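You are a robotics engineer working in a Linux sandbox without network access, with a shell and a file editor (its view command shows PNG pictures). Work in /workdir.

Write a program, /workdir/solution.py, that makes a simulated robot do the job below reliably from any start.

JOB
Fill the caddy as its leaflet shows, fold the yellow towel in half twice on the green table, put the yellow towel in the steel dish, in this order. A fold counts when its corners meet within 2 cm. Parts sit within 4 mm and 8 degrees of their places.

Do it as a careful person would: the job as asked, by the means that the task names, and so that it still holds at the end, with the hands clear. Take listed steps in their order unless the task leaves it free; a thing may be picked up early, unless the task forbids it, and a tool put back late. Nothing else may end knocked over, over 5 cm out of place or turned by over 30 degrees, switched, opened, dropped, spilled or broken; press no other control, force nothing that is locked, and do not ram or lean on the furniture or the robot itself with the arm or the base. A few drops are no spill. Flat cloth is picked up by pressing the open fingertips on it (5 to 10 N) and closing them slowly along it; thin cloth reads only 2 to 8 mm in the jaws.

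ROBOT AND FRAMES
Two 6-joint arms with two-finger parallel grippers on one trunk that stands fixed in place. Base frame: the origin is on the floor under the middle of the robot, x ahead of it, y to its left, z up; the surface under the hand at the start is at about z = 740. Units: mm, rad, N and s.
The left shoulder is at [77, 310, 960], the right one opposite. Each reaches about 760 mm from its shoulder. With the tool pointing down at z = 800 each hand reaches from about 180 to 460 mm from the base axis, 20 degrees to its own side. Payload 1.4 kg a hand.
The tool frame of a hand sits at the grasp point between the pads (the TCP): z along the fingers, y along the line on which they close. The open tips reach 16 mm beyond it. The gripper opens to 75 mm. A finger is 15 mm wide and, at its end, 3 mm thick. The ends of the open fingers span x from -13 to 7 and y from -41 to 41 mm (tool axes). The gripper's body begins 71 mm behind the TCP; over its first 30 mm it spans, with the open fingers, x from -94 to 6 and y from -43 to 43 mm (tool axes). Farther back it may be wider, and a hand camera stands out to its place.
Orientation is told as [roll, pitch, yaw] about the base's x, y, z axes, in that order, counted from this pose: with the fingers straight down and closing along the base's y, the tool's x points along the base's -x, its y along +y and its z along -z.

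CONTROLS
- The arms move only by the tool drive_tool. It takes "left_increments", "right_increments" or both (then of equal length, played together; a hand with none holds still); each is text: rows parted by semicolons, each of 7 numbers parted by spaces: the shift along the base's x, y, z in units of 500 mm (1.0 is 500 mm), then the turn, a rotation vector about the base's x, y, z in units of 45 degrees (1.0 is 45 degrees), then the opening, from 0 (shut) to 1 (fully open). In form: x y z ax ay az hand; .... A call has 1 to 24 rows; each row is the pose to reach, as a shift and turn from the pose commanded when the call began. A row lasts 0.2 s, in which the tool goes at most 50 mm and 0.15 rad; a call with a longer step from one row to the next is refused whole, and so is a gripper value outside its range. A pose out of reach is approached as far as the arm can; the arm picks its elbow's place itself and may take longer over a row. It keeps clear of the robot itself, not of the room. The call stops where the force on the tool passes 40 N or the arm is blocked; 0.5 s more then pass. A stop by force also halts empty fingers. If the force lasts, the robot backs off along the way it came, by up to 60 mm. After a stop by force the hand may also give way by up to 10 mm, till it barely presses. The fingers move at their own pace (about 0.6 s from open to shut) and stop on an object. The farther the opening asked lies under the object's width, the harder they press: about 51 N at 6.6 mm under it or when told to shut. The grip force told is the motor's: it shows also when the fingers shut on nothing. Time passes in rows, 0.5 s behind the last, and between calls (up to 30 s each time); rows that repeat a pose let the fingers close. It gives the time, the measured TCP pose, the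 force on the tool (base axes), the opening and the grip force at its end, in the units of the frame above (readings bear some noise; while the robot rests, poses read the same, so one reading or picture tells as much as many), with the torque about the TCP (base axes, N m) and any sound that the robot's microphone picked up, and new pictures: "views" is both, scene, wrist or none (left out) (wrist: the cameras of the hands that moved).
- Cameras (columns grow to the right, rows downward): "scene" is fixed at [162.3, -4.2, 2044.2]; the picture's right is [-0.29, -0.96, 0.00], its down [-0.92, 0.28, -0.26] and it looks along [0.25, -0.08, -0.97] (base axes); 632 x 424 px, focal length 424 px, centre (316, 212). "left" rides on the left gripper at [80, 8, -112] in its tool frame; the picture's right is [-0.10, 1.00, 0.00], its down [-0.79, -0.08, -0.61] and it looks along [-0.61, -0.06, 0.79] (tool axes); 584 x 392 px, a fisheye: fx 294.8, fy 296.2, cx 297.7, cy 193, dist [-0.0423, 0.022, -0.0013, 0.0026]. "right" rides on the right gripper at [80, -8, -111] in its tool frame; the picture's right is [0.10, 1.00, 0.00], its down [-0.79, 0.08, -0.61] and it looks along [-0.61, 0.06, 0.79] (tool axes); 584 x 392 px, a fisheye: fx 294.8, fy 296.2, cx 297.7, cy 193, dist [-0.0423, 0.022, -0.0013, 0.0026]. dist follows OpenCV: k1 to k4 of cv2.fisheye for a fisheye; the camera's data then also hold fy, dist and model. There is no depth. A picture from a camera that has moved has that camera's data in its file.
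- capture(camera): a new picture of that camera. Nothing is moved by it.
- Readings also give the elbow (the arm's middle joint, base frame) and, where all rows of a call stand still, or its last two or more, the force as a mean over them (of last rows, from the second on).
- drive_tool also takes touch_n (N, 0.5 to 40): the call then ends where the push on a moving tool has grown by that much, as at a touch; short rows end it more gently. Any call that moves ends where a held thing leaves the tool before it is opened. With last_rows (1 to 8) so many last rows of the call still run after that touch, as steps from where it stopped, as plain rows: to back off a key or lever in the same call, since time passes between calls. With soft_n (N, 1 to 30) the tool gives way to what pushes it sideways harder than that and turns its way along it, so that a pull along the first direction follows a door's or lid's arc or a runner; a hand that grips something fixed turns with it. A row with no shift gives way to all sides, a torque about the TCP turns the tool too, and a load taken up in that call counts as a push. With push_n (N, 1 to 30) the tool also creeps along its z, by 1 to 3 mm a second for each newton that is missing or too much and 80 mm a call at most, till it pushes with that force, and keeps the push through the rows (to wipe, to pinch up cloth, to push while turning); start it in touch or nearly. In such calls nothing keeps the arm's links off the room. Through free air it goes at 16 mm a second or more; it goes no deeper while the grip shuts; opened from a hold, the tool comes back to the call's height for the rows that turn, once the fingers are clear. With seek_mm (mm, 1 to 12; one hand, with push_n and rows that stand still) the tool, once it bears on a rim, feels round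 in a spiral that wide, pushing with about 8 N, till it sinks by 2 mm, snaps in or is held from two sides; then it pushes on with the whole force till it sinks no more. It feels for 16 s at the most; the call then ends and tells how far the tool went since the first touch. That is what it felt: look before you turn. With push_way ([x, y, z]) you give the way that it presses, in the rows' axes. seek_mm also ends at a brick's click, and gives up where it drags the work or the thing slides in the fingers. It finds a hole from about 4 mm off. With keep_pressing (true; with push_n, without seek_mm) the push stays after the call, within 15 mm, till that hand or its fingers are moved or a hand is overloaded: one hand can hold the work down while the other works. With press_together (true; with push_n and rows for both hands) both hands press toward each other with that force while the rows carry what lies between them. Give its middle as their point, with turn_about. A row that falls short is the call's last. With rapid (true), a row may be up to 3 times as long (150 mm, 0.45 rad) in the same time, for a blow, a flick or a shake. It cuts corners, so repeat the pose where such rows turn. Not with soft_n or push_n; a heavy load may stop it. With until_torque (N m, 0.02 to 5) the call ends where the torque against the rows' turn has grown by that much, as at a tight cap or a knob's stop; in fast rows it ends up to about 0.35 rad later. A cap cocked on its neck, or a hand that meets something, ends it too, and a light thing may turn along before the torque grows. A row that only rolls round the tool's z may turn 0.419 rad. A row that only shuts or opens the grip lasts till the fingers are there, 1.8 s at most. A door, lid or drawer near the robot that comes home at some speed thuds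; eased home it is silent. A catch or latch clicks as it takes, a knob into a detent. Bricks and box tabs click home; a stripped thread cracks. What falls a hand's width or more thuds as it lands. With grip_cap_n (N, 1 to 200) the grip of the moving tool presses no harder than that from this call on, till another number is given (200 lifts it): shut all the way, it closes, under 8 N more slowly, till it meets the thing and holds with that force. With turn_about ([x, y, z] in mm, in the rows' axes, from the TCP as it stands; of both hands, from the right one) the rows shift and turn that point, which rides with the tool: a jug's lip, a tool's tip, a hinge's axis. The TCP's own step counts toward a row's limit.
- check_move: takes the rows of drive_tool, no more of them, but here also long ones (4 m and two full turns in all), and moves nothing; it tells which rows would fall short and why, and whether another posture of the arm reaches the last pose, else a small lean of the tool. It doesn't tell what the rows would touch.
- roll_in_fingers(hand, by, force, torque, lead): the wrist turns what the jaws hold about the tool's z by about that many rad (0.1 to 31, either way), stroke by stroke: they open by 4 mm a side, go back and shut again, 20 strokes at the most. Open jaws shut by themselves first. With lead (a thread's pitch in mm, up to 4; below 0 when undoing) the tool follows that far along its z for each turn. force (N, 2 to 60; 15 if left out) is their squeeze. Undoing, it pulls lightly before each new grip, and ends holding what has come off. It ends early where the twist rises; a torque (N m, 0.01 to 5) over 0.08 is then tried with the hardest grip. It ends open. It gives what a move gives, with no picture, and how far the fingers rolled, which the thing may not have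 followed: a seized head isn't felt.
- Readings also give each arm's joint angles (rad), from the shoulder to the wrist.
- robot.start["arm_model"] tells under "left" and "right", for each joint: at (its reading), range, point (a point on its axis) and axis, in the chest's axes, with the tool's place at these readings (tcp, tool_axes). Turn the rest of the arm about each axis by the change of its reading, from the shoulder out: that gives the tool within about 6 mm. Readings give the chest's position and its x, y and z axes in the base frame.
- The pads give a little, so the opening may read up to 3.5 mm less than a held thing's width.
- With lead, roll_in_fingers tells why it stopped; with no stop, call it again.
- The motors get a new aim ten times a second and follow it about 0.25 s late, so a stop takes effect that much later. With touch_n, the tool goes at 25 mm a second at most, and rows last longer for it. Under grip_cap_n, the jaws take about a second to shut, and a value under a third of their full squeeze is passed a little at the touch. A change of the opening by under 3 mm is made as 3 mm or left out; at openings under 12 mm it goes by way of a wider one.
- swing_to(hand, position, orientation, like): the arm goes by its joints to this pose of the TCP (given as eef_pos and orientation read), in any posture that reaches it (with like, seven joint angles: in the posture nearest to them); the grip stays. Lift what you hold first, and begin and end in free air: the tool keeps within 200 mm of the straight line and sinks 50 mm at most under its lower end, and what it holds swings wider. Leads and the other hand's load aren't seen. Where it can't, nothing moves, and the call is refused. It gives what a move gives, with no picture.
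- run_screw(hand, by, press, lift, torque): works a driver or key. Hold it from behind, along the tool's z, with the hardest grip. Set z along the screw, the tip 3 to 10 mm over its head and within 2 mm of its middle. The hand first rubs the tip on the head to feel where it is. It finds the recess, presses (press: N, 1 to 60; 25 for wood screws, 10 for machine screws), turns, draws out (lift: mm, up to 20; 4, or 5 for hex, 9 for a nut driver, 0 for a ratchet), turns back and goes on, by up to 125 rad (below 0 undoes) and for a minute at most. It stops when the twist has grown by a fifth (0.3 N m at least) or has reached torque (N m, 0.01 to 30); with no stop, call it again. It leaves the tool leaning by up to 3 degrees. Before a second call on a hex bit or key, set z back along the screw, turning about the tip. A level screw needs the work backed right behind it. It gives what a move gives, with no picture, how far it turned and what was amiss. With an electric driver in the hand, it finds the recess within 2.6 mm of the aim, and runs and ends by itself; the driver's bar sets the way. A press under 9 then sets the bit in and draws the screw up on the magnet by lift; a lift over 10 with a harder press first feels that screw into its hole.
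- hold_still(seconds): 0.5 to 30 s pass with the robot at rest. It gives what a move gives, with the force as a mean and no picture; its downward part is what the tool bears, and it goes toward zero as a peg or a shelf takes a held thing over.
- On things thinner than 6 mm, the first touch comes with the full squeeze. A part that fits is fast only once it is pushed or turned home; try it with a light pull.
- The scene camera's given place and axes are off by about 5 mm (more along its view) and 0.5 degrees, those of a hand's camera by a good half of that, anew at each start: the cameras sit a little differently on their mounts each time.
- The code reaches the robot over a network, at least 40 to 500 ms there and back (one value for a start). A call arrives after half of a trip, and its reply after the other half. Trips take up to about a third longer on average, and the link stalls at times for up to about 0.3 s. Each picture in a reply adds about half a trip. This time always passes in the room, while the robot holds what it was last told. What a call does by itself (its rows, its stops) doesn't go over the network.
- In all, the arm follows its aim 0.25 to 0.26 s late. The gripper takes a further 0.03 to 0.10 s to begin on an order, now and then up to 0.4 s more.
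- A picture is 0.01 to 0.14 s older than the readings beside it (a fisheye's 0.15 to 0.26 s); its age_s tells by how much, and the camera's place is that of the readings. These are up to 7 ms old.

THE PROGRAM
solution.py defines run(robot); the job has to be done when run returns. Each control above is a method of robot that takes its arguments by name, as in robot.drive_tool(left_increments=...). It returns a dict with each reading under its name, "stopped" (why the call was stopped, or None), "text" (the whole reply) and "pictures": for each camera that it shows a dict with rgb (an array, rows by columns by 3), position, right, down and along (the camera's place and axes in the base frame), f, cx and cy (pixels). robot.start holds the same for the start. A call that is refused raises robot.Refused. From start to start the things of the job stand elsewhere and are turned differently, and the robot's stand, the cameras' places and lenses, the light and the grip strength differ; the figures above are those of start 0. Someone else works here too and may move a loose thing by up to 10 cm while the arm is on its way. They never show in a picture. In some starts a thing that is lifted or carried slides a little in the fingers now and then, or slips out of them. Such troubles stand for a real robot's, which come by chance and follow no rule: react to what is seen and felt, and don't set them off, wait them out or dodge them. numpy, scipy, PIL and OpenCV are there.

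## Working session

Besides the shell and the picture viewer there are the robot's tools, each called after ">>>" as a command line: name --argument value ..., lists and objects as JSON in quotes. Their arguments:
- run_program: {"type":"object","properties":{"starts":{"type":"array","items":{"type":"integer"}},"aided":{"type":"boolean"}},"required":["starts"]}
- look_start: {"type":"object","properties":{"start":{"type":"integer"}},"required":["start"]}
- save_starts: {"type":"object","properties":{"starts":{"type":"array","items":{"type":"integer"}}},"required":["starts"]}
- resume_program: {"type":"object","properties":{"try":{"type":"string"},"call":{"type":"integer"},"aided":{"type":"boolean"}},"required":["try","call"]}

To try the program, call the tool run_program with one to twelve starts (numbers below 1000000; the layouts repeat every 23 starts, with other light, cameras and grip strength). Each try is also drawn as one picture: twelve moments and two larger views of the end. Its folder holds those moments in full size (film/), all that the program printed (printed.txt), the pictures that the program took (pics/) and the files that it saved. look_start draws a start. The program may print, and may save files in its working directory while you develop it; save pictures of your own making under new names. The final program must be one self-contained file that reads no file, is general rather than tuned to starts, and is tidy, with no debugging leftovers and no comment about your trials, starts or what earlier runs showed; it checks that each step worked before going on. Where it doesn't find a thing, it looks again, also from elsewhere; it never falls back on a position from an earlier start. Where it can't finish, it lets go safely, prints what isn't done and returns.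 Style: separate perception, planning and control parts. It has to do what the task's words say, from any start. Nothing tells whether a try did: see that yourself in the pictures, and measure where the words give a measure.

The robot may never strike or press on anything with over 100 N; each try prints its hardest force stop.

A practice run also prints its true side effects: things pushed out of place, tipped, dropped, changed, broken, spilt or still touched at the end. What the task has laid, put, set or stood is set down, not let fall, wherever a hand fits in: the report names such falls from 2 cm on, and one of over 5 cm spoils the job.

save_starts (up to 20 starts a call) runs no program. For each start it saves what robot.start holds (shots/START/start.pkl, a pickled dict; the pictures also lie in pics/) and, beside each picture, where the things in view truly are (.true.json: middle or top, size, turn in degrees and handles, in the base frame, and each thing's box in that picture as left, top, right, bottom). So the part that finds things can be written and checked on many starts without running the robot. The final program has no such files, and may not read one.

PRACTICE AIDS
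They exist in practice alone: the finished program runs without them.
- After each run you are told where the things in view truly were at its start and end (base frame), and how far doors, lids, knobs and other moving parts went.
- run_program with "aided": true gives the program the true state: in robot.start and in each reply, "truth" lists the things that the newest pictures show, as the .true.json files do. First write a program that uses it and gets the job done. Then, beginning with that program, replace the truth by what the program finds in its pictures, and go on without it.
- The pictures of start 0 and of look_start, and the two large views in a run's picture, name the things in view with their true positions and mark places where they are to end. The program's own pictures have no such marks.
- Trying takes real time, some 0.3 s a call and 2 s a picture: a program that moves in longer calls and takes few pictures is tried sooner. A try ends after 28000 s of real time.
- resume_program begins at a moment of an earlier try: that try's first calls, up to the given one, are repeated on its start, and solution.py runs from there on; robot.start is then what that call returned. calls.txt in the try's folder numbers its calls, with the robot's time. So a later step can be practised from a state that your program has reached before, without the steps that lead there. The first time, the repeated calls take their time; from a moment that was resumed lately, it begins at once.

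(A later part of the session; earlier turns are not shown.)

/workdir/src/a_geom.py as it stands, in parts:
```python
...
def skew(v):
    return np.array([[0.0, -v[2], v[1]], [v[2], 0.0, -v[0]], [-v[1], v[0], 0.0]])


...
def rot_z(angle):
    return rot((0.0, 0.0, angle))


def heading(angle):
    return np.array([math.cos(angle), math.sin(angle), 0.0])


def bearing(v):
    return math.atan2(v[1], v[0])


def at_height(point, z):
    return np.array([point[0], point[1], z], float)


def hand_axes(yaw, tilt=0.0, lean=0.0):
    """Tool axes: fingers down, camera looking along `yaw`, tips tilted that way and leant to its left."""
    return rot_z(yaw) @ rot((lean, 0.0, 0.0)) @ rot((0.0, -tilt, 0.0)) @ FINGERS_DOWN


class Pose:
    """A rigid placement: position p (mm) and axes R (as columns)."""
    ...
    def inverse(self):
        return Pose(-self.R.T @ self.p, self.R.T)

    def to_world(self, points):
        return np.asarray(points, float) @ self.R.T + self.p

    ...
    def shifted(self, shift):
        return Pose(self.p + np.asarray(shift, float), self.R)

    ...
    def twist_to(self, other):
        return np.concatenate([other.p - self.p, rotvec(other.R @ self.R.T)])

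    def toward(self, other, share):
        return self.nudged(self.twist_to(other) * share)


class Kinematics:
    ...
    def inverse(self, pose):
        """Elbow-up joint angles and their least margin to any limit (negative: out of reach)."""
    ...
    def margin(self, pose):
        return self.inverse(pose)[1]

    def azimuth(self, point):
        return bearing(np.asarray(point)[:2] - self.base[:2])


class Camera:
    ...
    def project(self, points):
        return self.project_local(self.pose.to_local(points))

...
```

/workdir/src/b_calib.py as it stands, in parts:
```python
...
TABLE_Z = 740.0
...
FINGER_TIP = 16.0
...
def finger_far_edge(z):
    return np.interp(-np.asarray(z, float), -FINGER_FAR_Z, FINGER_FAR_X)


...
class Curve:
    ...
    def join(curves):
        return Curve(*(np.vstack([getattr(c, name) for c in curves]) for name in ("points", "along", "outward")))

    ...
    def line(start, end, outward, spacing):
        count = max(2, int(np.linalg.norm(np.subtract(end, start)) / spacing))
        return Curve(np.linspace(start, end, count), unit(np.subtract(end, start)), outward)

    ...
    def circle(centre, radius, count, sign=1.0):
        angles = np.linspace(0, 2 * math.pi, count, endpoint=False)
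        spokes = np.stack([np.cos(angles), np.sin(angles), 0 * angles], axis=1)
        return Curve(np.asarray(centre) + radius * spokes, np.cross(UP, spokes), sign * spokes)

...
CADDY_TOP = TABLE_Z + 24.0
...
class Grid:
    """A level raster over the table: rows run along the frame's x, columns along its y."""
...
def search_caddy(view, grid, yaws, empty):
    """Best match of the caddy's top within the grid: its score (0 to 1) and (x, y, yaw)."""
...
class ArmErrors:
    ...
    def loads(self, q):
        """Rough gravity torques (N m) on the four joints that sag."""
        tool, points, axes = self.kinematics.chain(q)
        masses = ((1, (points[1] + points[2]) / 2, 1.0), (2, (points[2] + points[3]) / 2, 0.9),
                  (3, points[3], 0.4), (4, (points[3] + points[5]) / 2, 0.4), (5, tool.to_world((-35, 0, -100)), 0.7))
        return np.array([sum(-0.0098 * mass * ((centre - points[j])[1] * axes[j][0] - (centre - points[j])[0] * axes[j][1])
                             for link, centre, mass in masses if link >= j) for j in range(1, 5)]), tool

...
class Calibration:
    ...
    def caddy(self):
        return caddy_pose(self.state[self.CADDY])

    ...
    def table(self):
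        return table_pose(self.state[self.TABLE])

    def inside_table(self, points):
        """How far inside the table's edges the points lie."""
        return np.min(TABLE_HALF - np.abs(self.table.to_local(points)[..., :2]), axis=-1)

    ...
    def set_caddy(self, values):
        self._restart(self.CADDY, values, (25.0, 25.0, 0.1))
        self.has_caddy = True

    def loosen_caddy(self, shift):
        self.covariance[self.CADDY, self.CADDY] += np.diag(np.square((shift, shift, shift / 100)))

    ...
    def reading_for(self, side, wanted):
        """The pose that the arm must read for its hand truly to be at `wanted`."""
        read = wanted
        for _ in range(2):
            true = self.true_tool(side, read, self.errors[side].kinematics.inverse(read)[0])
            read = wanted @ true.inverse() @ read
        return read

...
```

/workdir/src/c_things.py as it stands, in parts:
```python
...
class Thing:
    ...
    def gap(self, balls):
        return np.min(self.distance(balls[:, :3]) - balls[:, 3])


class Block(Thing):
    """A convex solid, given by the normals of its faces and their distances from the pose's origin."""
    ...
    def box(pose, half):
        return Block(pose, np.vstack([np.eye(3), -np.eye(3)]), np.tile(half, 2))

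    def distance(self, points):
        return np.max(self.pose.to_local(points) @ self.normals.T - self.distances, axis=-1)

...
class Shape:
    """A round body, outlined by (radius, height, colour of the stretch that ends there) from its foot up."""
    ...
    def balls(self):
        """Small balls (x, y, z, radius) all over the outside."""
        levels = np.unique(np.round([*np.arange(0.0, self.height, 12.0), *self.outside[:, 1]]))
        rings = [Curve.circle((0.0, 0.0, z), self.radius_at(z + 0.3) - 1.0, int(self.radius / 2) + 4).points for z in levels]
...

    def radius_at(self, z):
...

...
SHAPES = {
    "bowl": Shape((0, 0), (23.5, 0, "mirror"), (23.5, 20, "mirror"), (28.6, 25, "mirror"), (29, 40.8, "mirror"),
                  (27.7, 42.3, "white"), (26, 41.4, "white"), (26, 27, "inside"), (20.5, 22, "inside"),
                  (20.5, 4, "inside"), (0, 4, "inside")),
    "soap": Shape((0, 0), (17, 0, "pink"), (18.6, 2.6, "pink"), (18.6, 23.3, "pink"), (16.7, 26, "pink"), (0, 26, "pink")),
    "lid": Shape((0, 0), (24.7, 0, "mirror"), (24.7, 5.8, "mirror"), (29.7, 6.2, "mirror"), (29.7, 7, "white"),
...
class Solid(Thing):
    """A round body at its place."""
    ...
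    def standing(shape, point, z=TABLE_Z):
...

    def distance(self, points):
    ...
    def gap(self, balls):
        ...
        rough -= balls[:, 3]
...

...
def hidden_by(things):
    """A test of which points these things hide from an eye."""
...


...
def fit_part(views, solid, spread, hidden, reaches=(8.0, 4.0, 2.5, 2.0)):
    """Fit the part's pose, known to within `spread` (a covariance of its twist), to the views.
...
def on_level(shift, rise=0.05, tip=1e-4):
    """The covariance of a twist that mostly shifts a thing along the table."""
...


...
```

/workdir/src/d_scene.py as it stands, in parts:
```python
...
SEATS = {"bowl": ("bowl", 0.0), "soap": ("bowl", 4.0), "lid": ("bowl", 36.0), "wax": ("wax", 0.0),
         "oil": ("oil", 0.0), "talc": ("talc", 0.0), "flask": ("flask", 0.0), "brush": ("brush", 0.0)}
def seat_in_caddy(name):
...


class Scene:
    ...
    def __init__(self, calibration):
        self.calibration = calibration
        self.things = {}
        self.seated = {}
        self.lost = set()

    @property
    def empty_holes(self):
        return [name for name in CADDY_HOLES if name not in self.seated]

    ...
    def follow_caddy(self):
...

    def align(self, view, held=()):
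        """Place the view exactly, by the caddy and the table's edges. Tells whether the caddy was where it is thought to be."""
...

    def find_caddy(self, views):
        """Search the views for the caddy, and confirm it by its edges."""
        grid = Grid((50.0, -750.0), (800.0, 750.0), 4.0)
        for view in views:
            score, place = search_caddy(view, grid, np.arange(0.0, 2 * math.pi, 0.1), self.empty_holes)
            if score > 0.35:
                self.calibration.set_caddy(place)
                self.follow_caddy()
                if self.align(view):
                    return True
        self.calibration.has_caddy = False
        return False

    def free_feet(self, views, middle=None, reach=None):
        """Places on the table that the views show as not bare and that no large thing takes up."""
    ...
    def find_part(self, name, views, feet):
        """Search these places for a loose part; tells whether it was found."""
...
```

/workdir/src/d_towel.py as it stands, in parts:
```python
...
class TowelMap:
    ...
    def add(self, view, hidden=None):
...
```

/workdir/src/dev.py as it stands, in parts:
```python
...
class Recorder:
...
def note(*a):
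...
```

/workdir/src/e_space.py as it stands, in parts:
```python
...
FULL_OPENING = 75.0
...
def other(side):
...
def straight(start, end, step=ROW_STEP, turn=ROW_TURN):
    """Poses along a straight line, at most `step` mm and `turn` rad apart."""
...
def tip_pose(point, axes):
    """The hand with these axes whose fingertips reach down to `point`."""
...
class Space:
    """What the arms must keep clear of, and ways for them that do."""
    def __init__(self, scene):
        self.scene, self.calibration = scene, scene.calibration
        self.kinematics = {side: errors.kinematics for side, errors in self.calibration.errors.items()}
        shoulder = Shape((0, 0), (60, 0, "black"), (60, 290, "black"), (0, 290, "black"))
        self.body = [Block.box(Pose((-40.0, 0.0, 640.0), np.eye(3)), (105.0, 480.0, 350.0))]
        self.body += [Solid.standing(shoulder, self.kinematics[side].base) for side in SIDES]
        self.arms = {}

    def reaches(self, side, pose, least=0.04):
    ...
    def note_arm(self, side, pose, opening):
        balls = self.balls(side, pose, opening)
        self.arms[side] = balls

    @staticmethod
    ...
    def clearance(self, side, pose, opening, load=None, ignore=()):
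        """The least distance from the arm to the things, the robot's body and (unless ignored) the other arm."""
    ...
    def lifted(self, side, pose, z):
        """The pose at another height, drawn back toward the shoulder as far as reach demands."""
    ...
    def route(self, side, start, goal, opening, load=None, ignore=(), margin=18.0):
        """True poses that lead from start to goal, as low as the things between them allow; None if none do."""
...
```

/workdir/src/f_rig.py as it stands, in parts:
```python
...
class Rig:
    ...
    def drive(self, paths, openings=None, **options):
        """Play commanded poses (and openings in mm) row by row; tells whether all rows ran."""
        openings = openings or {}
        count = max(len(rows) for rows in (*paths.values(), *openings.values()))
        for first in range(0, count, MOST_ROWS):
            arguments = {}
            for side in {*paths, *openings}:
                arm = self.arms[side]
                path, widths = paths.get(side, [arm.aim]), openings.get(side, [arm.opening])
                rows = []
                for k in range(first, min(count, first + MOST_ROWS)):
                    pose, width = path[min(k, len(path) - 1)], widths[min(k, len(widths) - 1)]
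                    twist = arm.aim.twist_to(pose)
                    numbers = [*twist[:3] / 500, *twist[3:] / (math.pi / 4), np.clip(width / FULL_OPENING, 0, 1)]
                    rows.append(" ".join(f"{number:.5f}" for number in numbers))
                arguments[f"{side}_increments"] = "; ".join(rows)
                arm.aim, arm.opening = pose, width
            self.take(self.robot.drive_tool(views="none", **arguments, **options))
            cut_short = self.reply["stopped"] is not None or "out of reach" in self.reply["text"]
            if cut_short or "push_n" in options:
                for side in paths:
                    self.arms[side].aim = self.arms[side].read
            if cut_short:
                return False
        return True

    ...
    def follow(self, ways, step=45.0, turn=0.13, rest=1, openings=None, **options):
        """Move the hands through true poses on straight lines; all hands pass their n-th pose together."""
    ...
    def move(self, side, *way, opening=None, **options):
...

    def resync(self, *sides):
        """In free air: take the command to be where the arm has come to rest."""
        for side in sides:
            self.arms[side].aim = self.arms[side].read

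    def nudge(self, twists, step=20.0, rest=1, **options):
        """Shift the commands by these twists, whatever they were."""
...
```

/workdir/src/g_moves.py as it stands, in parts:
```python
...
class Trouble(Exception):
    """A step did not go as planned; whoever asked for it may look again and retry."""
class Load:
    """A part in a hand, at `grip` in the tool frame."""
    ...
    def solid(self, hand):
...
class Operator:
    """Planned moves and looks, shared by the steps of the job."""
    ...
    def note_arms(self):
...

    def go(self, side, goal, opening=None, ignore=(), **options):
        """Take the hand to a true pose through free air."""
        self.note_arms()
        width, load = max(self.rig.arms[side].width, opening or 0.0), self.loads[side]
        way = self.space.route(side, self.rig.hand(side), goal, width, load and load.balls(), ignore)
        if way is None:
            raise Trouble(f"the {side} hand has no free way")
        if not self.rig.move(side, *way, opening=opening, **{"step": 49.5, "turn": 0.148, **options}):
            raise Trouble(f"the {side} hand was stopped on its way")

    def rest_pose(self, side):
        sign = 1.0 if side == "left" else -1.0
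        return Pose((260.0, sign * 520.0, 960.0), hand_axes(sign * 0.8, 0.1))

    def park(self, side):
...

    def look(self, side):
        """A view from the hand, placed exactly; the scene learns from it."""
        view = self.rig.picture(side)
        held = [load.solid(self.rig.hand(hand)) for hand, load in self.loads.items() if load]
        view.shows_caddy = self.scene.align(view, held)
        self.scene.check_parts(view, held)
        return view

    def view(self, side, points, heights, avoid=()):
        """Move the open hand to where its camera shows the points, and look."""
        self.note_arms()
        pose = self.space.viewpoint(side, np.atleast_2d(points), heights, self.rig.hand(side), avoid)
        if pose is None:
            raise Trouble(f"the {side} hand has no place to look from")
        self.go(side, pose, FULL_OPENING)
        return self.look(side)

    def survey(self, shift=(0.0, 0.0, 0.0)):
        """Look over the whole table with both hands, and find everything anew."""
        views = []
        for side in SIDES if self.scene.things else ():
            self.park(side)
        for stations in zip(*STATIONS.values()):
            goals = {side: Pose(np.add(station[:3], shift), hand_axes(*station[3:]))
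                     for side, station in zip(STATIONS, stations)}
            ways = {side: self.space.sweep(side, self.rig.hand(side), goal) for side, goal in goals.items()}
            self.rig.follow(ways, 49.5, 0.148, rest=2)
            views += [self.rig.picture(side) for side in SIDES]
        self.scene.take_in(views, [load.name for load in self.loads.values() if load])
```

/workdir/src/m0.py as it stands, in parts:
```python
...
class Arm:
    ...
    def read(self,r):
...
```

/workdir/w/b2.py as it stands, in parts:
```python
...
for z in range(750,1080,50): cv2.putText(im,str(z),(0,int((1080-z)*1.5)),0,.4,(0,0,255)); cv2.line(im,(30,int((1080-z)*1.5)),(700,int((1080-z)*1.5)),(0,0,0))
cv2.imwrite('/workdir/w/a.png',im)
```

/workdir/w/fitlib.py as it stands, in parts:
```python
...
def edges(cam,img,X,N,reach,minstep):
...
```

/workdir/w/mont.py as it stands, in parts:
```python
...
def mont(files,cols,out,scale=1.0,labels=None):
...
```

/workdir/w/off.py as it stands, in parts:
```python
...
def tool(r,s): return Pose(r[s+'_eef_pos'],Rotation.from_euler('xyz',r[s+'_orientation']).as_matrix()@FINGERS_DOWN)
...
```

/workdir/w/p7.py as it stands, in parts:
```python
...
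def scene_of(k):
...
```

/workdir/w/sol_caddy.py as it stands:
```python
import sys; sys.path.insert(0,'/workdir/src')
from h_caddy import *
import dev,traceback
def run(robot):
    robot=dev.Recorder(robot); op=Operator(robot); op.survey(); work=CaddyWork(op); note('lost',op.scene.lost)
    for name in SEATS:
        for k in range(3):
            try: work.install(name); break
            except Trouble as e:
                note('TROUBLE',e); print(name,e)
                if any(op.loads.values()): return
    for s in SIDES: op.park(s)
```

```bash
cd /workdir; python3 - <<'EOF'
def sub(f,a,b):
    s=open('src/'+f).read(); assert a in s,(f,a); open('src/'+f,'w').write(s.replace(a,b))
sub('e_space.py','''        shoulder = Shape((0, 0), (60, 0, "black"), (60, 290, "black"), (0, 290, "black"))
        self.body = [Block.box(Pose((-40.0, 0.0, 640.0), np.eye(3)), (105.0, 480.0, 350.0))]
        self.body += [Solid.standing(shoulder, self.kinematics[side].base) for side in SIDES]
''','''        post = Shape((0, 0), (68, 0, "black"), (68, 300, "black"), (0, 300, "black"))
        self.body = [Block.box(Pose((0.0, 0.0, 841.0), np.eye(3)), (176.0, 500.0, 17.0)),
                     Block.box(Pose((-60.0, 0.0, 1300.0), np.eye(3)), (60.0, 60.0, 600.0))]
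        self.body += [Solid.standing(post, self.kinematics[side].base) for side in SIDES]
''')
sub('e_space.py','''        balls = self.balls(side, pose, opening)
        self.arms[side] = balls
''','''        self.arms[side] = self.balls(side, pose, opening)
''')
sub('f_rig.py','if cut_short or "push_n" in options:','if cut_short:')
sub('f_rig.py','''    def resync(self, *sides):
        """In free air: take the command to be where the arm has come to rest."""
        for side in sides:
            self.arms[side].aim = self.arms[side].read

''','''    def play(self, side, poses, openings=None):
        """Move the hand through true poses, one a row."""
        path = [self.calibration.reading_for(side, pose) for pose in poses]
        return self.drive({side: straight(self.arms[side].aim, path[0]) + path[1:]}, openings and {side: openings})

''')
sub('d_scene.py','''    def find_caddy(self, views):
        """Search the views for the caddy, and confirm it by its edges."""
        grid = Grid((50.0, -750.0), (800.0, 750.0), 4.0)
        for view in views:
            score, place = search_caddy(view, grid, np.arange(0.0, 2 * math.pi, 0.1), self.empty_holes)
            if score > 0.35:
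                self.calibration.set_caddy(place)
                self.follow_caddy()
                if self.align(view):
                    return True
        self.calibration.has_caddy = False
        return False
''','''    def find_caddy(self, views, held=()):
        """Search the views for the caddy (near its last place, if it had one), and confirm it by its edges."""
        calibration = self.calibration
        known, last = calibration.has_caddy, calibration.state[calibration.CADDY].copy()
        grid = Grid(last[:2] - 250.0, last[:2] + 250.0, 3.0) if known else Grid((50.0, -750.0), (800.0, 750.0), 4.0)
        yaws = last[2] + np.arange(-0.9, 0.91, 0.075) if known else np.arange(0.0, 2 * math.pi, 0.1)
        for view in views:
            score, place = search_caddy(view, grid, yaws, self.empty_holes)
            if score > 0.3:
                calibration.set_caddy(place)
                self.follow_caddy()
                if self.align(view, held):
                    return True
        calibration.set_caddy(last)
        calibration.has_caddy = known
        self.follow_caddy()
        return False
''')
sub('d_scene.py','''        self.things = {}
        for view in views:
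            self.calibration.place(view)
        if not self.find_caddy(views):
            return
''','''        self.things = {}
        for view in views:
            self.calibration.place(view)
        if not self.find_caddy(views):
            self.things = {}
            return
''')
EOF
cat > src/e_transfer.py <<'EOF'
from e_space import *  # build: drop

# ======================================================================================
# Planning: taking a part from one place to another
# ======================================================================================
# Heights above a part's foot: of the fingertips, and of the middle of the stretch that the pads hold.
GRIPS = {"bowl": (25.0, 34.0), "soap": (15.0, 21.0), "lid": (12.5, 19.5), "wax": (34.0, 44.0),
         "oil": (27.0, 37.0), "talc": (45.0, 57.0), "flask": (38.0, 50.0), "brush": (64.0, 77.0)}
TILTS = (0.0, 0.12, 0.25, 0.4, 0.55, 0.7, 0.85)
TURNS = np.radians([0, 15, -15, 30, -30, 45, -45, 60, -60, 75, -75, 90, -90, 105, -105])


def grip_width(name):
    return 2 * SHAPES[name].radius_at(GRIPS[name][1])


def grip_pose(name, foot, yaw, tilt):
    """The hand that holds the upright part with its foot at this point."""
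    tips, middle = GRIPS[name]
    hand = tip_pose(np.asarray(foot) + tips * UP, hand_axes(yaw, tilt))
    z = np.arange(FINGER_TIP, -15.0, -0.5)
    pad = hand.to_world(np.stack([np.maximum((6.5 + finger_far_edge(z)) / 2, -5.0), 0 * z, z], axis=1))
    centre = pad[np.argmin(np.abs(pad[:, 2] - foot[2] - middle))]
    return hand.shifted(at_height(foot - centre, 0.0))


class Stop:
    """Where a hand takes or leaves a part: its pose, the pose above it, its opening, and how good that is."""

    def __init__(self, pose, above, opening, merit):
        self.pose, self.above, self.opening, self.merit = pose, above, opening, merit
        self.shortfall = 0.0


class Transfer:
    def __init__(self, side, pick, merit):
        self.side, self.pick, self.merit = side, pick, merit


def best_of(choices):
    return max(filter(None, choices), key=lambda choice: choice.merit, default=None)


class TransferPlanner:
    """Chooses the hand, its tilt and its turns at both ends so that the part stays upright and nothing is touched."""

    def __init__(self, space):
        self.space, self.scene = space, space.scene

    def stop(self, side, name, pose, plays, ignore=(), least=3.0):
        """The stop at this pose, with the fingers clear of the part by the widest of the plays that fits; or None."""
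        space, kinematics = self.space, self.space.kinematics[side]
        above = pose.shifted((SHAPES[name].height - GRIPS[name][0] + 18.0) * UP)
        if not space.reaches(side, pose, 0.12) or not space.reaches(side, above, 0.06):
            return None
        ease = 5.0 * min(kinematics.margin(above), 0.4) - 1.2 * abs(kinematics.inverse(pose)[0][5])
        for play in plays:
            opening = min(FULL_OPENING, grip_width(name) + 2 * play)
            room = min(space.clearance(side, place, opening, ignore=(name, "arm", "towel", *ignore))
                       for place in (pose, pose.toward(above, 0.5), above))
            if room >= least + 0.5 * (play - plays[-1]):
                towel = self.scene.things.get("towel")
                soft = 0.0 if towel is None else min(0.0, towel.gap(space.balls(side, pose, opening)))
                return Stop(pose, above, opening, min(room, 10.0) + play + 0.2 * soft + ease)
        return None

    def pick(self, side, name, tilt):
        """The best stop at the part, which stands upright or nearly so."""
        part = self.scene.things[name].pose
        yaws = self.space.kinematics[side].azimuth(part.p) + TURNS
        lean = Pose(part.p, rot(np.cross(UP, part.R[:, 2])))
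        ignore = ("bowl",) if name in ("soap", "lid") and part.p[2] > TABLE_Z + 5.0 else ()
        return best_of(self.stop(side, name, lean @ grip_pose(name, np.zeros(3), yaw, tilt), (8.0, 5.0), ignore)
                       for yaw in yaws)

    def upright_poses(self, side, foot, grip):
        """Hand poses all round that hold the part, gripped at `grip` in the tool frame, upright on this point."""
        hand = Pose(foot, np.eye(3)) @ grip.inverse()
        first = self.space.kinematics[side].azimuth(foot) - bearing(np.cross(hand.R[:, 1], UP))
        return [Pose(foot, rot_z(first + turn)) @ grip.inverse() for turn in TURNS]

    def place(self, side, name, grip):
        """The best stop that leaves the part in its seat, or as little short of it as the fingers can go."""
        seat = self.scene.seat(name).p
        if name != "soap":
            ignore = ("caddy", "bowl") if name == "lid" else ("caddy",)
            return best_of(self.stop(side, name, pose, (6.0, 3.5), ignore) for pose in self.upright_poses(side, seat, grip))
        for shortfall in np.arange(0.0, 24.1, 3.0):
            stop = best_of(self.stop(side, name, pose, (1.5,), least=1.0)
                           for pose in self.upright_poses(side, seat + shortfall * UP, grip)[::2])
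            if stop is not None:
                stop.shortfall, stop.merit = shortfall, stop.merit - 0.5 * shortfall - 8.0 * (shortfall > 16.0)
                return stop
        return None

    def free_spots(self, name):
        """Places on the table where the part could stand clear of the other things, the handiest first."""
        spots = Grid((260.0, -350.0), (500.0, 450.0), 30.0).points(TABLE_Z).reshape(-1, 3)
        room = np.min([thing.distance(spots + 8.0 * UP) for key, thing in self.scene.things.items() if key != name]
                      + [self.scene.calibration.inside_table(spots) - 30.0], axis=0) - SHAPES[name].radius
        handy = np.minimum(room, 60.0) - 0.15 * np.linalg.norm((spots - (350.0, 100.0, 0.0))[:, :2], axis=1)
        return [spots[k] for k in np.argsort(-handy) if room[k] > 20.0]

    def set_down(self, side, name, grip):
        """The best stop that leaves the part upright on a free spot of the table."""
        for spot in self.free_spots(name)[:12]:
            stop = best_of(self.stop(side, name, pose, (6.0,)) for pose in self.upright_poses(side, spot, grip))
            if stop is not None:
                return stop
        return None

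    def transfer(self, name, shunned=()):
        """The best way to take the part so that it can be put in its seat, or else be set down somewhere handier."""
        picks = [(side, tilt, self.pick(side, name, tilt)) for side, tilt in itertools.product(SIDES, TILTS)]
        for finish in (self.place, self.set_down):
            transfers = []
            for side, tilt, pick in picks:
                end = pick and finish(side, name, pick.pose.inverse() @ self.scene.things[name].pose)
                if end:
                    merit = pick.merit + end.merit - 6.0 * abs(tilt - 0.1) - 6.0 * shunned.count(side)
                    transfers.append(Transfer(side, pick, merit))
            if transfers:
                return best_of(transfers)
        return None
EOF
python3 - <<'EOF'
def sub(f,a,b):
    s=open('/workdir/src/'+f).read(); assert a in s,(f,a); open('/workdir/src/'+f,'w').write(s.replace(a,b))
s=open('/workdir/src/g_moves.py').read()
a=s.index('    def go(self'); b=s.index('    def rest_pose')
s=s[:a]+'''    def go(self, side, goal, opening=None, ignore=(), lift=0.0):
        """Take the hand to a true pose through free air, after lifting it straight up by `lift`."""
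        self.note_arms()
        width, load = max(self.rig.arms[side].width, opening or 0.0), self.loads[side]
        start = self.rig.hand(side).shifted(lift * UP)
        way = self.space.route(side, start, goal, width, load and load.balls(), ignore)
        if way is None:
            raise Trouble(f"the {side} hand has no free way")
        first = straight(self.rig.hand(side), start, 20.0) + [start] if lift else []
        if not self.rig.move(side, *first, *way, opening=opening, step=49.5, turn=0.148):
            raise Trouble(f"the {side} hand was stopped on its way")
        if np.linalg.norm(self.rig.hand(side).p - goal.p) > 12.0:
            raise Trouble(f"the {side} hand has not arrived")

    def rise(self, side, height):
        """Lift the hand by up to this much, as straight as its reach allows."""
        hand = self.rig.hand(side)
        for rise in np.arange(height, 0.0, -10.0):
            goal = self.space.lifted(side, hand, hand.p[2] + rise)
            if goal is not None and np.linalg.norm((goal.p - hand.p)[:2]) < 0.4 * rise:
                self.rig.move(side, goal, step=20.0)
                return

'''+s[b:]
a=s.index('        view.shows_caddy = '); b=s.index('        self.scene.check_parts')
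s=s[:a]+'''        view.shows_caddy = self.scene.align(view, held)
        if view.shows_caddy is False and expect_caddy:
            view.shows_caddy = self.scene.find_caddy([view], held)
'''+s[b:]
s=s.replace('def look(self, side):','def look(self, side, expect_caddy=False):')
s=s.replace('''        self.go(side, pose, FULL_OPENING)
        return self.look(side)''','''        self.go(side, pose, None if self.loads[side] else FULL_OPENING)
        return self.look(side, expect_caddy)''').replace('def view(self, side, points, heights, avoid=()):','def view(self, side, points, heights, avoid=(), expect_caddy=False):')
s=s.replace('''            self.rig.follow(ways, 49.5, 0.148, rest=2)
''','''            self.rig.follow(ways, 49.5, 0.148, rest=2, openings={side: [FULL_OPENING] for side in SIDES})
''')
open('/workdir/src/g_moves.py','w').write(s)
EOF
cat > src/h_caddy.py <<'EOF'
from g_moves import *  # build: drop

# ======================================================================================
# Control: filling the caddy
# ======================================================================================
HOVER = 12.0


def tilt_of(pose):
    return math.acos(min(1.0, pose.R[2, 2]))


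def rocked(hand, pivot, heights, angles):
    """Poses that lift the hand by these heights while it rocks round a point by these angles.

    The rocking keeps every joint sliding, so that friction does not hold the hand off its line.
    """
    about = Pose(pivot, np.eye(3))
    return [Pose(pivot + height * UP, rot(angle * heading(1.3 * k))) @ about.inverse() @ hand
            for k, (height, angle) in enumerate(zip(heights, angles))]


class CaddyWork:
    """Puts the parts into the caddy one by one, watching each from the pick to its seat."""

    def __init__(self, operator):
        self.operator, self.rig, self.scene, self.space = operator, operator.rig, operator.scene, operator.space
        self.planner = TransferPlanner(self.space)

    def foot(self, side):
        return (self.rig.hand(side) @ self.operator.loads[side].grip).p

    def holds(self, side, name):
        return abs(self.rig.arms[side].width - grip_width(name) + 2.0) < (9.0 if name == "brush" else 5.0)

    def locate(self, name):
        """Look for a part that is not where it was: round its last place first, then all over the table."""
        scene, last = self.scene, self.scene.things.get(name)
        if last is not None:
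            points = last.pose.p + Grid((-90.0, -90.0), (90.0, 90.0), 90.0).points(0.0).reshape(-1, 3)
            views = []
            for side in sorted(SIDES, key=lambda side: np.linalg.norm(self.rig.kinematics[side].base - last.pose.p)):
                try:
                    self.operator.park(other(side))
                    views.append(self.operator.view(side, points, (260.0, 330.0)))
                except Trouble:
                    continue
                if scene.find_part(name, views, scene.free_feet(views, last.pose.p, 170.0)):
                    return
        for shift in ((0.0, 0.0, 0.0), (-25.0, 45.0, 25.0)):
            self.operator.survey(shift)
            if name not in scene.lost:
                return
        raise Trouble(f"the {name} cannot be found")

    def pick(self, side, name, stop):
        rig, scene, planned = self.rig, self.scene, self.scene.things[name]
        self.operator.park(other(side))
        self.operator.go(side, stop.above, stop.opening)
        view = self.operator.look(side)
        part, share = fit_part([view], scene.things[name], on_level(4.0, 1.0, 0.005), scene.hidden(name, "towel"))
        note('sight', name, share, part.pose.p, planned.pose.p, view.shows_caddy)
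        if share < 0.4:
            scene.lost.add(name)
            raise Trouble(f"the {name} is not where it was")
        scene.things[name] = part
        above, goal = (view.slack @ pose.shifted(part.pose.p - planned.pose.p) for pose in (stop.above, stop.pose))
        if np.linalg.norm(part.pose.p - planned.pose.p) > 8.0 or scene.lost or self.space.clearance(
                side, view.slack.inverse() @ goal, stop.opening, ignore=(name, "towel", "bowl", "arm")) < 0.5:
            raise Trouble(f"things have been moved near the {name}")
        if np.linalg.norm((above.p - rig.hand(side).p)[:2]) > 3.0:
            rig.move(side, above)
        steps = straight(above, goal, 14.0)
        rig.play(side, steps[:-1] + rocked(goal, goal.p, np.linspace(4.0, 0.0, 7), np.linspace(0.03, 0.0, 7)))
        miss = goal.twist_to(rig.hand(side))[:3]
        if np.linalg.norm(miss) > 5.0:
            scene.lost.add(name)
            raise Trouble(f"the fingers have not got round the {name}")
        rig.drive({}, {side: [grip_width(name) + 3.0, grip_width(name) - 3.0, 0.0, 0.0]})
        note('gripped', name, rig.arms[side].width, miss)
        if not self.holds(side, name):
            rig.grip({side: stop.opening}, 2)
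            scene.lost.add(name)
            raise Trouble(f"the fingers have missed the {name}")
        grip = rig.hand(side).inverse() @ view.slack @ scene.things.pop(name).pose
        self.operator.loads[side] = Load(name, grip.shifted((0.0, -grip.to_world(GRIPS[name][1] * UP)[1], 0.0)))
        self.measure_grip(side, self.operator.look(side), 0.3)

    def measure_grip(self, side, view, slide=0.6):
        """Measure how the part sits in the fingers, in which it may have slid."""
        load = self.operator.loads[side]
        part = load.solid(view.tool)
        lever = np.eye(6)
        lever[:3, 3:] = -skew(part.pose.p - view.tool.to_world((0.0, 0.0, 8.0)))
        axes = np.kron(np.eye(2), np.column_stack([np.cross(view.tool.R[:, 1], UP), view.tool.R[:, 1], UP]))
        fits = []
        for scale, handicap in ((1.0, 0.0), (3.0, 0.06), (8.0, 0.1)):
            spread = np.diag(np.square([1.2 * scale, 0.8, slide * scale, 0.008, 0.018 * scale, 1e-4]))
            fitted, share = fit_part([view], part, lever @ axes @ spread @ axes.T @ lever.T, hidden_by([]),
                                     (3.0 * scale, 1.5 * scale + 2.0, 3.0, 2.0))
            note('  grip', scale, share, axes.T @ part.pose.twist_to(fitted.pose) * [1, 1, 1, 57, 57, 57], view.shows_caddy)
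            fits.append((share - handicap, fitted))
            if share > 0.8 and scale == 1.0:
                break
        share, fitted = max(fits, key=lambda fit: fit[0])
        if share > 0.3:
            load.grip = view.tool.inverse() @ fitted.pose

    def upright(self, side, foot):
        """The hand's pose, turned as it is now, that holds its part upright with the foot at this point."""
        grip = self.operator.loads[side].grip
        part = self.rig.hand(side) @ grip
        return Pose(foot, rot(np.cross(part.R[:, 2], UP)) @ part.R) @ grip.inverse()

    def check_load(self, side):
        """Make sure that the part is still in the fingers."""
        load = self.operator.loads[side]
        if not self.holds(side, load.name):
            self.scene.things[load.name] = Solid.standing(load.shape, self.foot(side))
            self.scene.lost.add(load.name)
            self.operator.loads[side] = None
            raise Trouble(f"the {load.name} has slipped out of the fingers")

    def enter(self, side, name, mouth, depth, offset):
        """Lower the part by sight through the mouth of its seat and `depth` farther; tells whether it went in."""
        rig = self.rig
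        view = self.operator.look(side, expect_caddy=True)
        self.check_load(side)
        self.measure_grip(side, view)
        middle = view.slack.to_world(at_height(self.scene.seat(name).p, mouth)) + offset
        note('hover', name, self.foot(side) - middle, view.shows_caddy)
        if not view.shows_caddy:
            self.scene.lost.add("caddy")
        if not view.shows_caddy or np.linalg.norm((self.foot(side) - middle)[:2]) > 14.0:
            raise Trouble(f"the {name} is not over its seat")
        goal = self.upright(side, middle)
        heights = [HOVER - 2.0, 7.0, *np.linspace(5.0, -3.0, 14), -4.5, -6.0, -min(depth, 7.0) - 1.0]
        rig.play(side, rocked(goal, middle, heights, [0.02, *np.linspace(0.045, 0.0, 16), 0.0, 0.0]))
        self.calibration_loosen()
        sunk = middle[2] - self.foot(side)[2]
        note('enter', name, self.foot(side) - middle, rig.arms[side].force)
        if depth > 7.0 and sunk > 3.0:
            heights = np.linspace(-8.0, -depth - (name != "soap"), 4 + int(depth / 8))
            rig.play(side, rocked(goal, middle, [*heights, heights[-1]], np.linspace(0.02, 0.0, len(heights) + 1)))
            sunk = middle[2] - self.foot(side)[2]
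            note('down', name, self.foot(side) - middle, rig.arms[side].force)
        if sunk > depth - (2.5 if depth < 7.0 else 5.0):
            return True
        rig.play(side, rocked(goal, middle, np.linspace(-sunk, HOVER, 7), np.linspace(0.02, 0.0, 7)))
        return False

    def calibration_loosen(self):
        self.scene.calibration.loosen_caddy(1.0)

    def release(self, side, stop, place):
        """Open the fingers with the arm at ease, go up, and see that the part is at its place."""
        rig, scene, name = self.rig, self.scene, self.operator.loads[side].name
        hand = rig.hand(side)
        rig.play(side, [hand] * 3, [stop.opening])
        self.operator.loads[side] = None
        scene.things[name] = Solid(SHAPES[name], place)
        above = hand.shifted(stop.above.p - stop.pose.p)
        rig.play(side, straight(hand, above, 12.0) + [above])
        return self.operator.look(side)

    def check_seat(self, name, view):
        """Whether the view shows the part in its seat; if not, the scene takes it as loose."""
        scene, seated = self.scene, Solid(SHAPES[name], self.scene.seat(name))
        hidden = scene.hidden(name, "towel", *(("bowl",) if name == "lid" else ()))
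        tight = fit_part([view], seated, on_level(1.0, 1.0, 0.02), hidden, (4.0, 2.5, 2.0))
        loose = fit_part([view], seated, on_level(5.0, 8.0, 0.1), hidden, (16.0, 8.0, 4.0, 2.5, 2.0))
        part, share = loose if loose[1] > tight[1] + 0.15 else tight
        middles = [solid.pose.to_world(solid.shape.height / 2 * UP) for solid in (part, seated)]
        note('seated', name, tight[1], loose[1], middles[0] - middles[1], tilt_of(part.pose) * 57, view.shows_caddy)
        if share > 0.35 and np.linalg.norm(middles[0] - middles[1]) < 3.5 and tilt_of(part.pose) < 0.1:
            return True
        del scene.seated[name]
        scene.things[name] = part
        if share <= 0.35:
            scene.lost.add(name)
        return False

    def put(self, side, name):
        scene, load = self.scene, self.operator.loads[side]
        stop = self.planner.place(side, name, load.grip)
        if stop is None:
            self.set_down(side, name)
            raise Trouble(f"the {name} has to be taken anew")
        seat = scene.seat(name).p[2] + stop.shortfall
        mouth = CADDY_TOP if SEATS[name][0] == name else scene.seat("bowl").p[2] + SHAPES["bowl"].height
        lift = 25.0 if self.foot(side)[2] < CADDY_TOP + 5.0 else 0.0
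        note('place', name, stop.shortfall, stop.opening, stop.merit)
        try:
            self.operator.go(side, stop.pose.shifted((mouth + HOVER - seat) * UP), lift=lift)
        finally:
            self.check_load(side)
        offsets = [np.zeros(3)] * 2 + [1.8 * heading(k * math.pi / 2) for k in (0, 2, 1, 3)]
        if not any(self.enter(side, name, mouth, mouth - seat, offset) for offset in offsets):
            self.set_down(side, name)
            raise Trouble(f"the {name} does not go into its seat")
        scene.seated[name] = seat_in_caddy(name)
        if not self.check_seat(name, self.release(side, stop, scene.seat(name))):
            raise Trouble(f"the {name} does not sit in its seat")

    def set_down(self, side, name):
        """Stand the part on a free spot of the table."""
        load = self.operator.loads[side]
        stop = self.planner.set_down(side, name, load.grip)
        if stop is None:
            raise Trouble(f"there is no place for the {name}")
        self.operator.go(side, stop.pose.shifted(HOVER * UP), lift=20.0 if self.foot(side)[2] < CADDY_TOP else 0.0)
        self.check_load(side)
        view = self.operator.look(side)
        self.measure_grip(side, view)
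        spot = view.slack.to_world((stop.pose @ load.grip).p)
        spot[2] = view.slack.to_world(at_height(spot, TABLE_Z))[2]
        goal = self.upright(side, spot)
        self.rig.play(side, rocked(goal, spot, np.linspace(HOVER - 3.0, -2.0, 8), np.linspace(0.02, 0.0, 8)))
        self.release(side, stop, Pose(at_height(self.foot(side), TABLE_Z), np.eye(3)))

    def find_lost(self):
        if "caddy" in self.scene.lost:
            self.scene.lost.discard("caddy")
            side = next((side for side in SIDES if self.operator.loads[side]), "left")
            points = self.scene.calibration.caddy.to_world([(x, y, 0.0) for x in (-130, 0, 130) for y in (-80, 80)])
            self.operator.view(side, points, (300.0, 350.0), expect_caddy=True)
        while self.scene.lost and not any(self.operator.loads.values()):
            self.locate(min(self.scene.lost))

    def install(self, name):
        """Bring the part into its seat; tells whether that worked."""
        failed = []
        for _ in range(7):
            side = next((side for side in SIDES if self.operator.loads[side]), None)
            try:
                self.find_lost()
                if side is None:
                    transfer = self.planner.transfer(name, failed)
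                    if transfer is None:
                        self.scene.lost.add(name)
                        raise Trouble(f"no hand can take the {name}")
                    side = transfer.side
                    note('==', name, side, round(math.degrees(math.acos(-transfer.pick.pose.R[2, 2]))), self.rig.reply['t'])
                    self.pick(side, name, transfer.pick)
                self.put(side, name)
                return True
            except Trouble as trouble:
                note('TROUBLE', trouble)
                print(f"Trying again: {trouble}.")
                if side is not None:
                    failed.append(side)
                    self.operator.rise(side, 40.0)
        return False

    def fill(self):
        return all(self.install(name) for name in SEATS)
EOF
sed -i 's/        self.calibration_loosen()/        self.scene.calibration.loosen_caddy(1.0)/; /def calibration_loosen/,+2d' src/h_caddy.py
python3 - <<'EOF'
s=open('/workdir/src/c_things.py').read()
s=s.replace('Shape((0, 0), (23.5, 0, "mirror"), (23.5, 20, "mirror"), (28.6, 25, "mirror"), (29, 40.8, "mirror"),\n                  (27.7','Shape((0, 0), (21, 0, "mirror"), (23.5, 4, "mirror"), (23.5, 20, "mirror"), (28.6, 25, "mirror"),\n                  (29, 40.8, "mirror"), (27.7')
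open('/workdir/src/c_things.py','w').write(s)
EOF
cat > solution.py <<'EOF'
import sys; sys.path.insert(0,'/workdir/src')
from h_caddy import *
import dev,pickle
def run(robot):
    robot=dev.Recorder(robot); op=Operator(robot); op.survey(); work=CaddyWork(op); note('lost',op.scene.lost)
    ok=work.fill()
    for s in SIDES: op.park(s)
    op.rig.robot=None; pickle.dump((op,robot.n,robot.truth),open('state_caddy.pkl','wb')); print('filled',ok,robot.n)
EOF
cp solution.py w/sol_caddy.py; cat w/p7.py
```

```text
import sys; sys.path.insert(0,'/workdir/w'); sys.path.insert(0,'/workdir/src')
from e_transfer import *; from truth import *; import pickle,time
def scene_of(k):
    T=truth(k)
    if k+23<40:
        for a,b in truth(k+23).items(): T.setdefault(a,b)
    st=pickle.load(open(f'/workdir/shots/{k}/start.pkl','rb'))
    cal=Calibration({s:Kinematics(st['arm_model'][s],np.array(st['chest position'])) for s in SIDES})
    c=T['wooden caddy']; cal.set_caddy([*c['centre'][:2],math.radians(c['yaw'])]); cal.set_table([*T['green table']['top'][:2],0]); sc=Scene(cal); sc.follow_caddy()
    for s in SIDES: cal.mounts[s]=Pose((80,8 if s=='left' else -8,-111),np.eye(3))
    tab=cal.table.p; sc.things['dish']=Block.box(Pose(tab+[-165,-385,15],np.eye(3)),DISH_HALF)
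    slope=unit((LEAFLET_HEIGHT,0,LEAFLET_HALF[0])); sc.things['leaflet']=Block(Pose(tab+[212,285,0],np.eye(3)),[slope,slope*(-1,1,1),(0,1,0),(0,-1,0),UP],[LEAFLET_HALF[0]*slope[0]]*2+[240]*2+[LEAFLET_HEIGHT])
    for n in SEATS:
        if NAMES[n] in T: sc.things[n]=Solid.standing(SHAPES[n],T[NAMES[n]]['centre'])
    return sc,T
if __name__=='__main__':
  for k in range(int(sys.argv[1]),23,2):
    sc,T=scene_of(k); P=TransferPlanner(Space(sc)); out=[]; t=time.time()
    for n in SEATS:
        if n not in sc.things: out.append('?'); continue
        tr=P.transfer(n,sc.seat(n).p)
        out.append(n[:2]+(' %s%.0f %.0f/%.0f'%(tr.side[0],math.degrees(math.acos(-tr.pick.pose.R[2,2])),tr.pick.merit,tr.place.merit) if tr else ' NONE'+str([int(any(P.pick(s,n,t) for t in TILTS)) for s in SIDES])))
        sc.seated[n]=seat_in_caddy(n); sc.follow_caddy()
    print(k,'|'.join(out),'%.0fs'%(time.time()-t),flush=True)
```

```bash
cd /workdir; python3 - <<'EOF'
s=open('w/p7.py').read()
a=s.index('        tr=P.transfer'); b=s.index('        sc.seated[n]')
s=s[:a]+'''        tr=P.transfer(n); pl=tr and P.place(tr.side,n,tr.pick.pose.inverse()@sc.things[n].pose)
        out.append(n[:2]+(' %s%.0f'%(tr.side[0],math.degrees(math.acos(min(1,-tr.pick.pose.R[2,2]))))+(' RELAY' if not pl else ' d%d'%pl.shortfall if n=='soap' else '') if tr else ' NONE'))
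'''+s[b:]
open('w/p7.py','w').write(s)
EOF
(python3 w/p7.py 0 > w/o0.txt & python3 w/p7.py 1 > w/o1.txt; wait); sort -n w/o0.txt w/o1.txt
```

```text
0 bo l7|so l14 d12|li l7|wa r32|oi r49|ta l32|fl l7|br l14 4s
1 bo l7|so l7 d12|li l7|wa l14|oi l7|ta r32|fl l23|br l23 5s
2 bo l7|so l7 d12|li l32|wa l7|oi l32|ta l7|fl l7|br l23 4s
3 bo l0|so l7 d12|li l7|wa l0|oi r0|ta l7|fl r7|br r7 8s
4 bo l7|so l14 d12|li l14|wa l7|oi l32|ta r32|fl l14|br l14 5s
5 bo l7|so l40 d15|li r23|wa l7|oi r23|ta l7|fl l32|br l23 3s
6 bo l7|so l7 d12|li l7|wa l7|oi l14|ta l7|fl l14|br l14 6s
7 bo l7|so l14 d12|li l7|wa l7|oi l32|ta r7|fl l23|br l7 6s
8 bo l7|so l14 d12|li l7|wa l23|oi l7|ta l7|fl l7|br l7 5s
9 bo r49|so l0 d15|li l7|wa l7 RELAY|oi l7 RELAY|ta l0|fl l0|br l7 8s
10 bo l7|so l23 d15|li l7|wa l32|oi l7|ta r40|fl l7|br l7 4s
11 bo l7|so l7 d12|li l23|wa l7|oi l14|ta l14|fl l32|br l7 4s
12 bo l7|so r14 d12|li l7|wa r7|oi l14|ta l7|fl r7|br l7 6s
13 bo l7|so l7 d12|li l7|wa l7|oi l7|ta l7|fl l14|br l7 5s
14 bo l7|so l14 d12|li l7|wa l0|oi l7|ta l7|fl l7 RELAY|br l7 RELAY 7s
15 bo l7|so l23 d15|li l7|wa l7|oi l23|ta l32|fl l23|br l7 4s
16 bo l7|so l7 d12|li l7|wa r49|oi l23|ta l14|fl l23|br l7 4s
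17 bo l7|so r7 d12|li l14|wa l23|oi l7|ta l23|fl l32|br l23 4s
18 bo l7|so l7 d12|li l14|wa l23|oi l7|ta l7|fl l23|br l7 4s
19 bo l7|so l7 d12|li l7|wa l23|oi l32|ta l23|fl l7|br l23 4s
20 bo l32|so l7 d12|li l23|wa r40|oi l7|ta l40|fl l7|br r14 4s
21 bo l7|so l7 d12|li l7|wa l7|oi l23|ta l23|fl l23|br l7 5s
22 bo l7|so l7 d12|li l7|wa l7|oi l7|ta l23|fl l14|br l7 5s
```

```bash
cd /workdir; cat > w/p8.py <<'EOF'
import sys; sys.path.insert(0,'/workdir/w')
from p7 import *
np.set_printoptions(precision=0,suppress=True,linewidth=170)
for k in (9,14,3,13,6):
    sc,T=scene_of(k); sp=Space(sc); P=TransferPlanner(sp); print(k,sc.calibration.caddy.p)
    for n in SEATS:
        seat=sc.seat(n).p
        if seat[0]<215 and n!='soap':
          res=[]
          for side in SIDES:
            for tilt in (-.45,-.3,-.15,0,.12,.25,.4,.55):
                best=(-99,0)
                for turn in np.radians(np.arange(-120,121,15)):
                    pose=grip_pose(n,seat,sp.kinematics[side].azimuth(seat)+turn,tilt); ab=pose.shifted((SHAPES[n].height-GRIPS[n][0]+18)*UP)
                    if sp.reaches(side,pose,.12) and sp.reaches(side,ab,.06): best=max(best,(min(sp.clearance(side,p,grip_width(n)+7,ignore=(n,'caddy','bowl') if n=='lid' else (n,'caddy')) for p in (pose,pose.toward(ab,.5),ab)),round(math.degrees(turn))))
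                if best[0]>-20: res.append('%s%.0f:%.0f@%d'%(side[0],math.degrees(tilt),*best))
          print('  ',n,seat[:2],'from',sc.things[n].pose.p[:2],' '.join(res))
        sc.seated[n]=seat_in_caddy(n); sc.follow_caddy()
EOF
python3 w/p8.py
```

```text
9 [217. 151. 764.]
   bowl [212. 218.] from [450. -49.] l-26:25@30 l-17:25@30 l-9:22@30 l0:12@45 l7:5@45 l14:-5@45 l23:-10@-90 l32:-10@-75 r-26:6@-120 r23:-10@60 r32:-3@60
   lid [212. 218.] from [352. 230.] l-26:19@60 l-17:19@60 l-9:19@45 l0:16@45 l7:12@45 l14:8@-75 l23:11@-90 l32:8@-75 r-26:19@-120 r-17:16@-120 r23:11@45 r32:16@60
   wax [188. 158.] from [453.  60.] l-26:-1@45 l-17:-0@45 l-9:0@45 l0:0@45 l7:-6@45 l14:-12@45 l23:-13@-60 l32:-10@-90 r-26:-4@-90 r-17:-3@-90 r-9:1@-75 r0:1@-75 r7:-6@-75 r14:-10@-75 r23:-9@105 r32:-5@90
   oil [179. 114.] from [448. 197.] l-26:-9@60 l-17:-9@60 l-9:-8@60 l0:-8@60 l7:-13@60 l14:-15@60 l23:-17@-60 l32:-18@-30 r-26:-9@-75 r-17:-8@-75 r-9:-8@-75 r0:-7@-75 r7:-13@-75 r14:-15@-75 r23:-17@105 r32:-14@90
   talc [192.  66.] from [501. 203.] l-26:2@60 l-17:3@60 l-9:4@60 l0:5@60 l7:-0@60 l14:-6@60 l23:-9@-90 l32:-4@-90 r-26:0@-75 r-17:2@-75 r-9:3@-75 r0:3@-75 r7:-3@-75 r14:-9@-60 r23:-7@90 r32:-1@90
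14 [201. -19. 764.]
   talc [208.  69.] from [400.  38.] l-26:15@60 l-17:15@60 l-9:15@60 l0:16@60 l7:13@60 l14:5@60 l23:2@-90 l32:9@-90 r-26:11@-75 r-17:17@-60 r-9:17@-60 r0:15@-60 r7:10@-75 r14:3@-60 r23:4@90 r32:12@90
   flask [178.  23.] from [471. 215.] l-26:-10@60 l-17:-10@60 l-9:-10@60 l0:-12@60 l7:-14@75 l14:-16@75 l23:-18@-75 l32:-17@-90 r-26:-10@-75 r-17:-10@-75 r-9:-10@-75 r0:-11@-75 r7:-14@-60 r14:-16@-60 r23:-18@90 r32:-16@90
   brush [182. -25.] from [344. 312.] l-26:-11@75 l-17:-10@75 l-9:-9@75 l0:-8@75 l7:-10@75 l14:-13@75 l23:-14@-90 l32:-12@-90 r-26:-11@-60 r-17:-10@-60 r-9:-9@-60 r0:-8@-60 r7:-10@-60 r14:-13@-60 r23:-15@90 r32:-13@90
3 [233. 109. 764.]
   wax [203. 113.] from [363. 171.] l-26:14@45 l-17:14@45 l-9:15@60 l0:12@60 l7:2@60 l14:-2@60 l23:-1@-75 l32:3@-90 r-26:14@-75 r-17:15@-75 r-9:16@-75 r0:14@-75 r7:4@-75 r14:-0@-75 r23:1@105 r32:7@90
   oil [199.  68.] from [338. -89.] l-26:11@60 l-17:12@60 l-9:12@60 l0:12@60 l7:2@60 l14:-6@60 l23:-8@-75 l32:-1@-90 r-26:10@-75 r-17:10@-75 r-9:11@-75 r0:9@-75 r7:-1@-75 r14:-6@-75 r23:-8@90 r32:0@90
13 [295. 181. 764.]
6 [261. 223. 764.]
```

```bash
cd /workdir; cat > w/b3.py <<'EOF'
import sys,glob,pickle; sys.path.insert(0,'/workdir/src'); sys.path.insert(0,'/workdir/w')
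from d_scene import *; from mont import mont
D=pickle.load(open('/workdir/w/s_013_start3.pkl','rb')); ims=[]; seen=[]
for k,v,f,things,state in D:
    e=v.camera.pose.p
    if not f or e[0]>260 or any(np.linalg.norm(e-s)<40 for s in seen): continue
    seen.append(e); im=np.nan_to_num(v.rgb.astype(np.float32)).clip(0,255).astype(np.uint8)[...,::-1].copy()
    for x,z,c in ((140,840,(0,0,255)),(160,840,(0,255,0)),(160,856,(255,0,0))):
        for p in v.camera.project(np.array([(x,y,z) for y in np.arange(-400,400,8.)])): cv2.circle(im,(int(p[0]),int(p[1])),1,c,-1)
    cv2.putText(im,str(e.round()),(150,380),0,.6,(255,255,255)); ims.append(im)
print(len(ims)); mont(ims[:6],3,'/workdir/w/a.png',scale=.8)
EOF
python3 w/b3.py
```

```text
9
```

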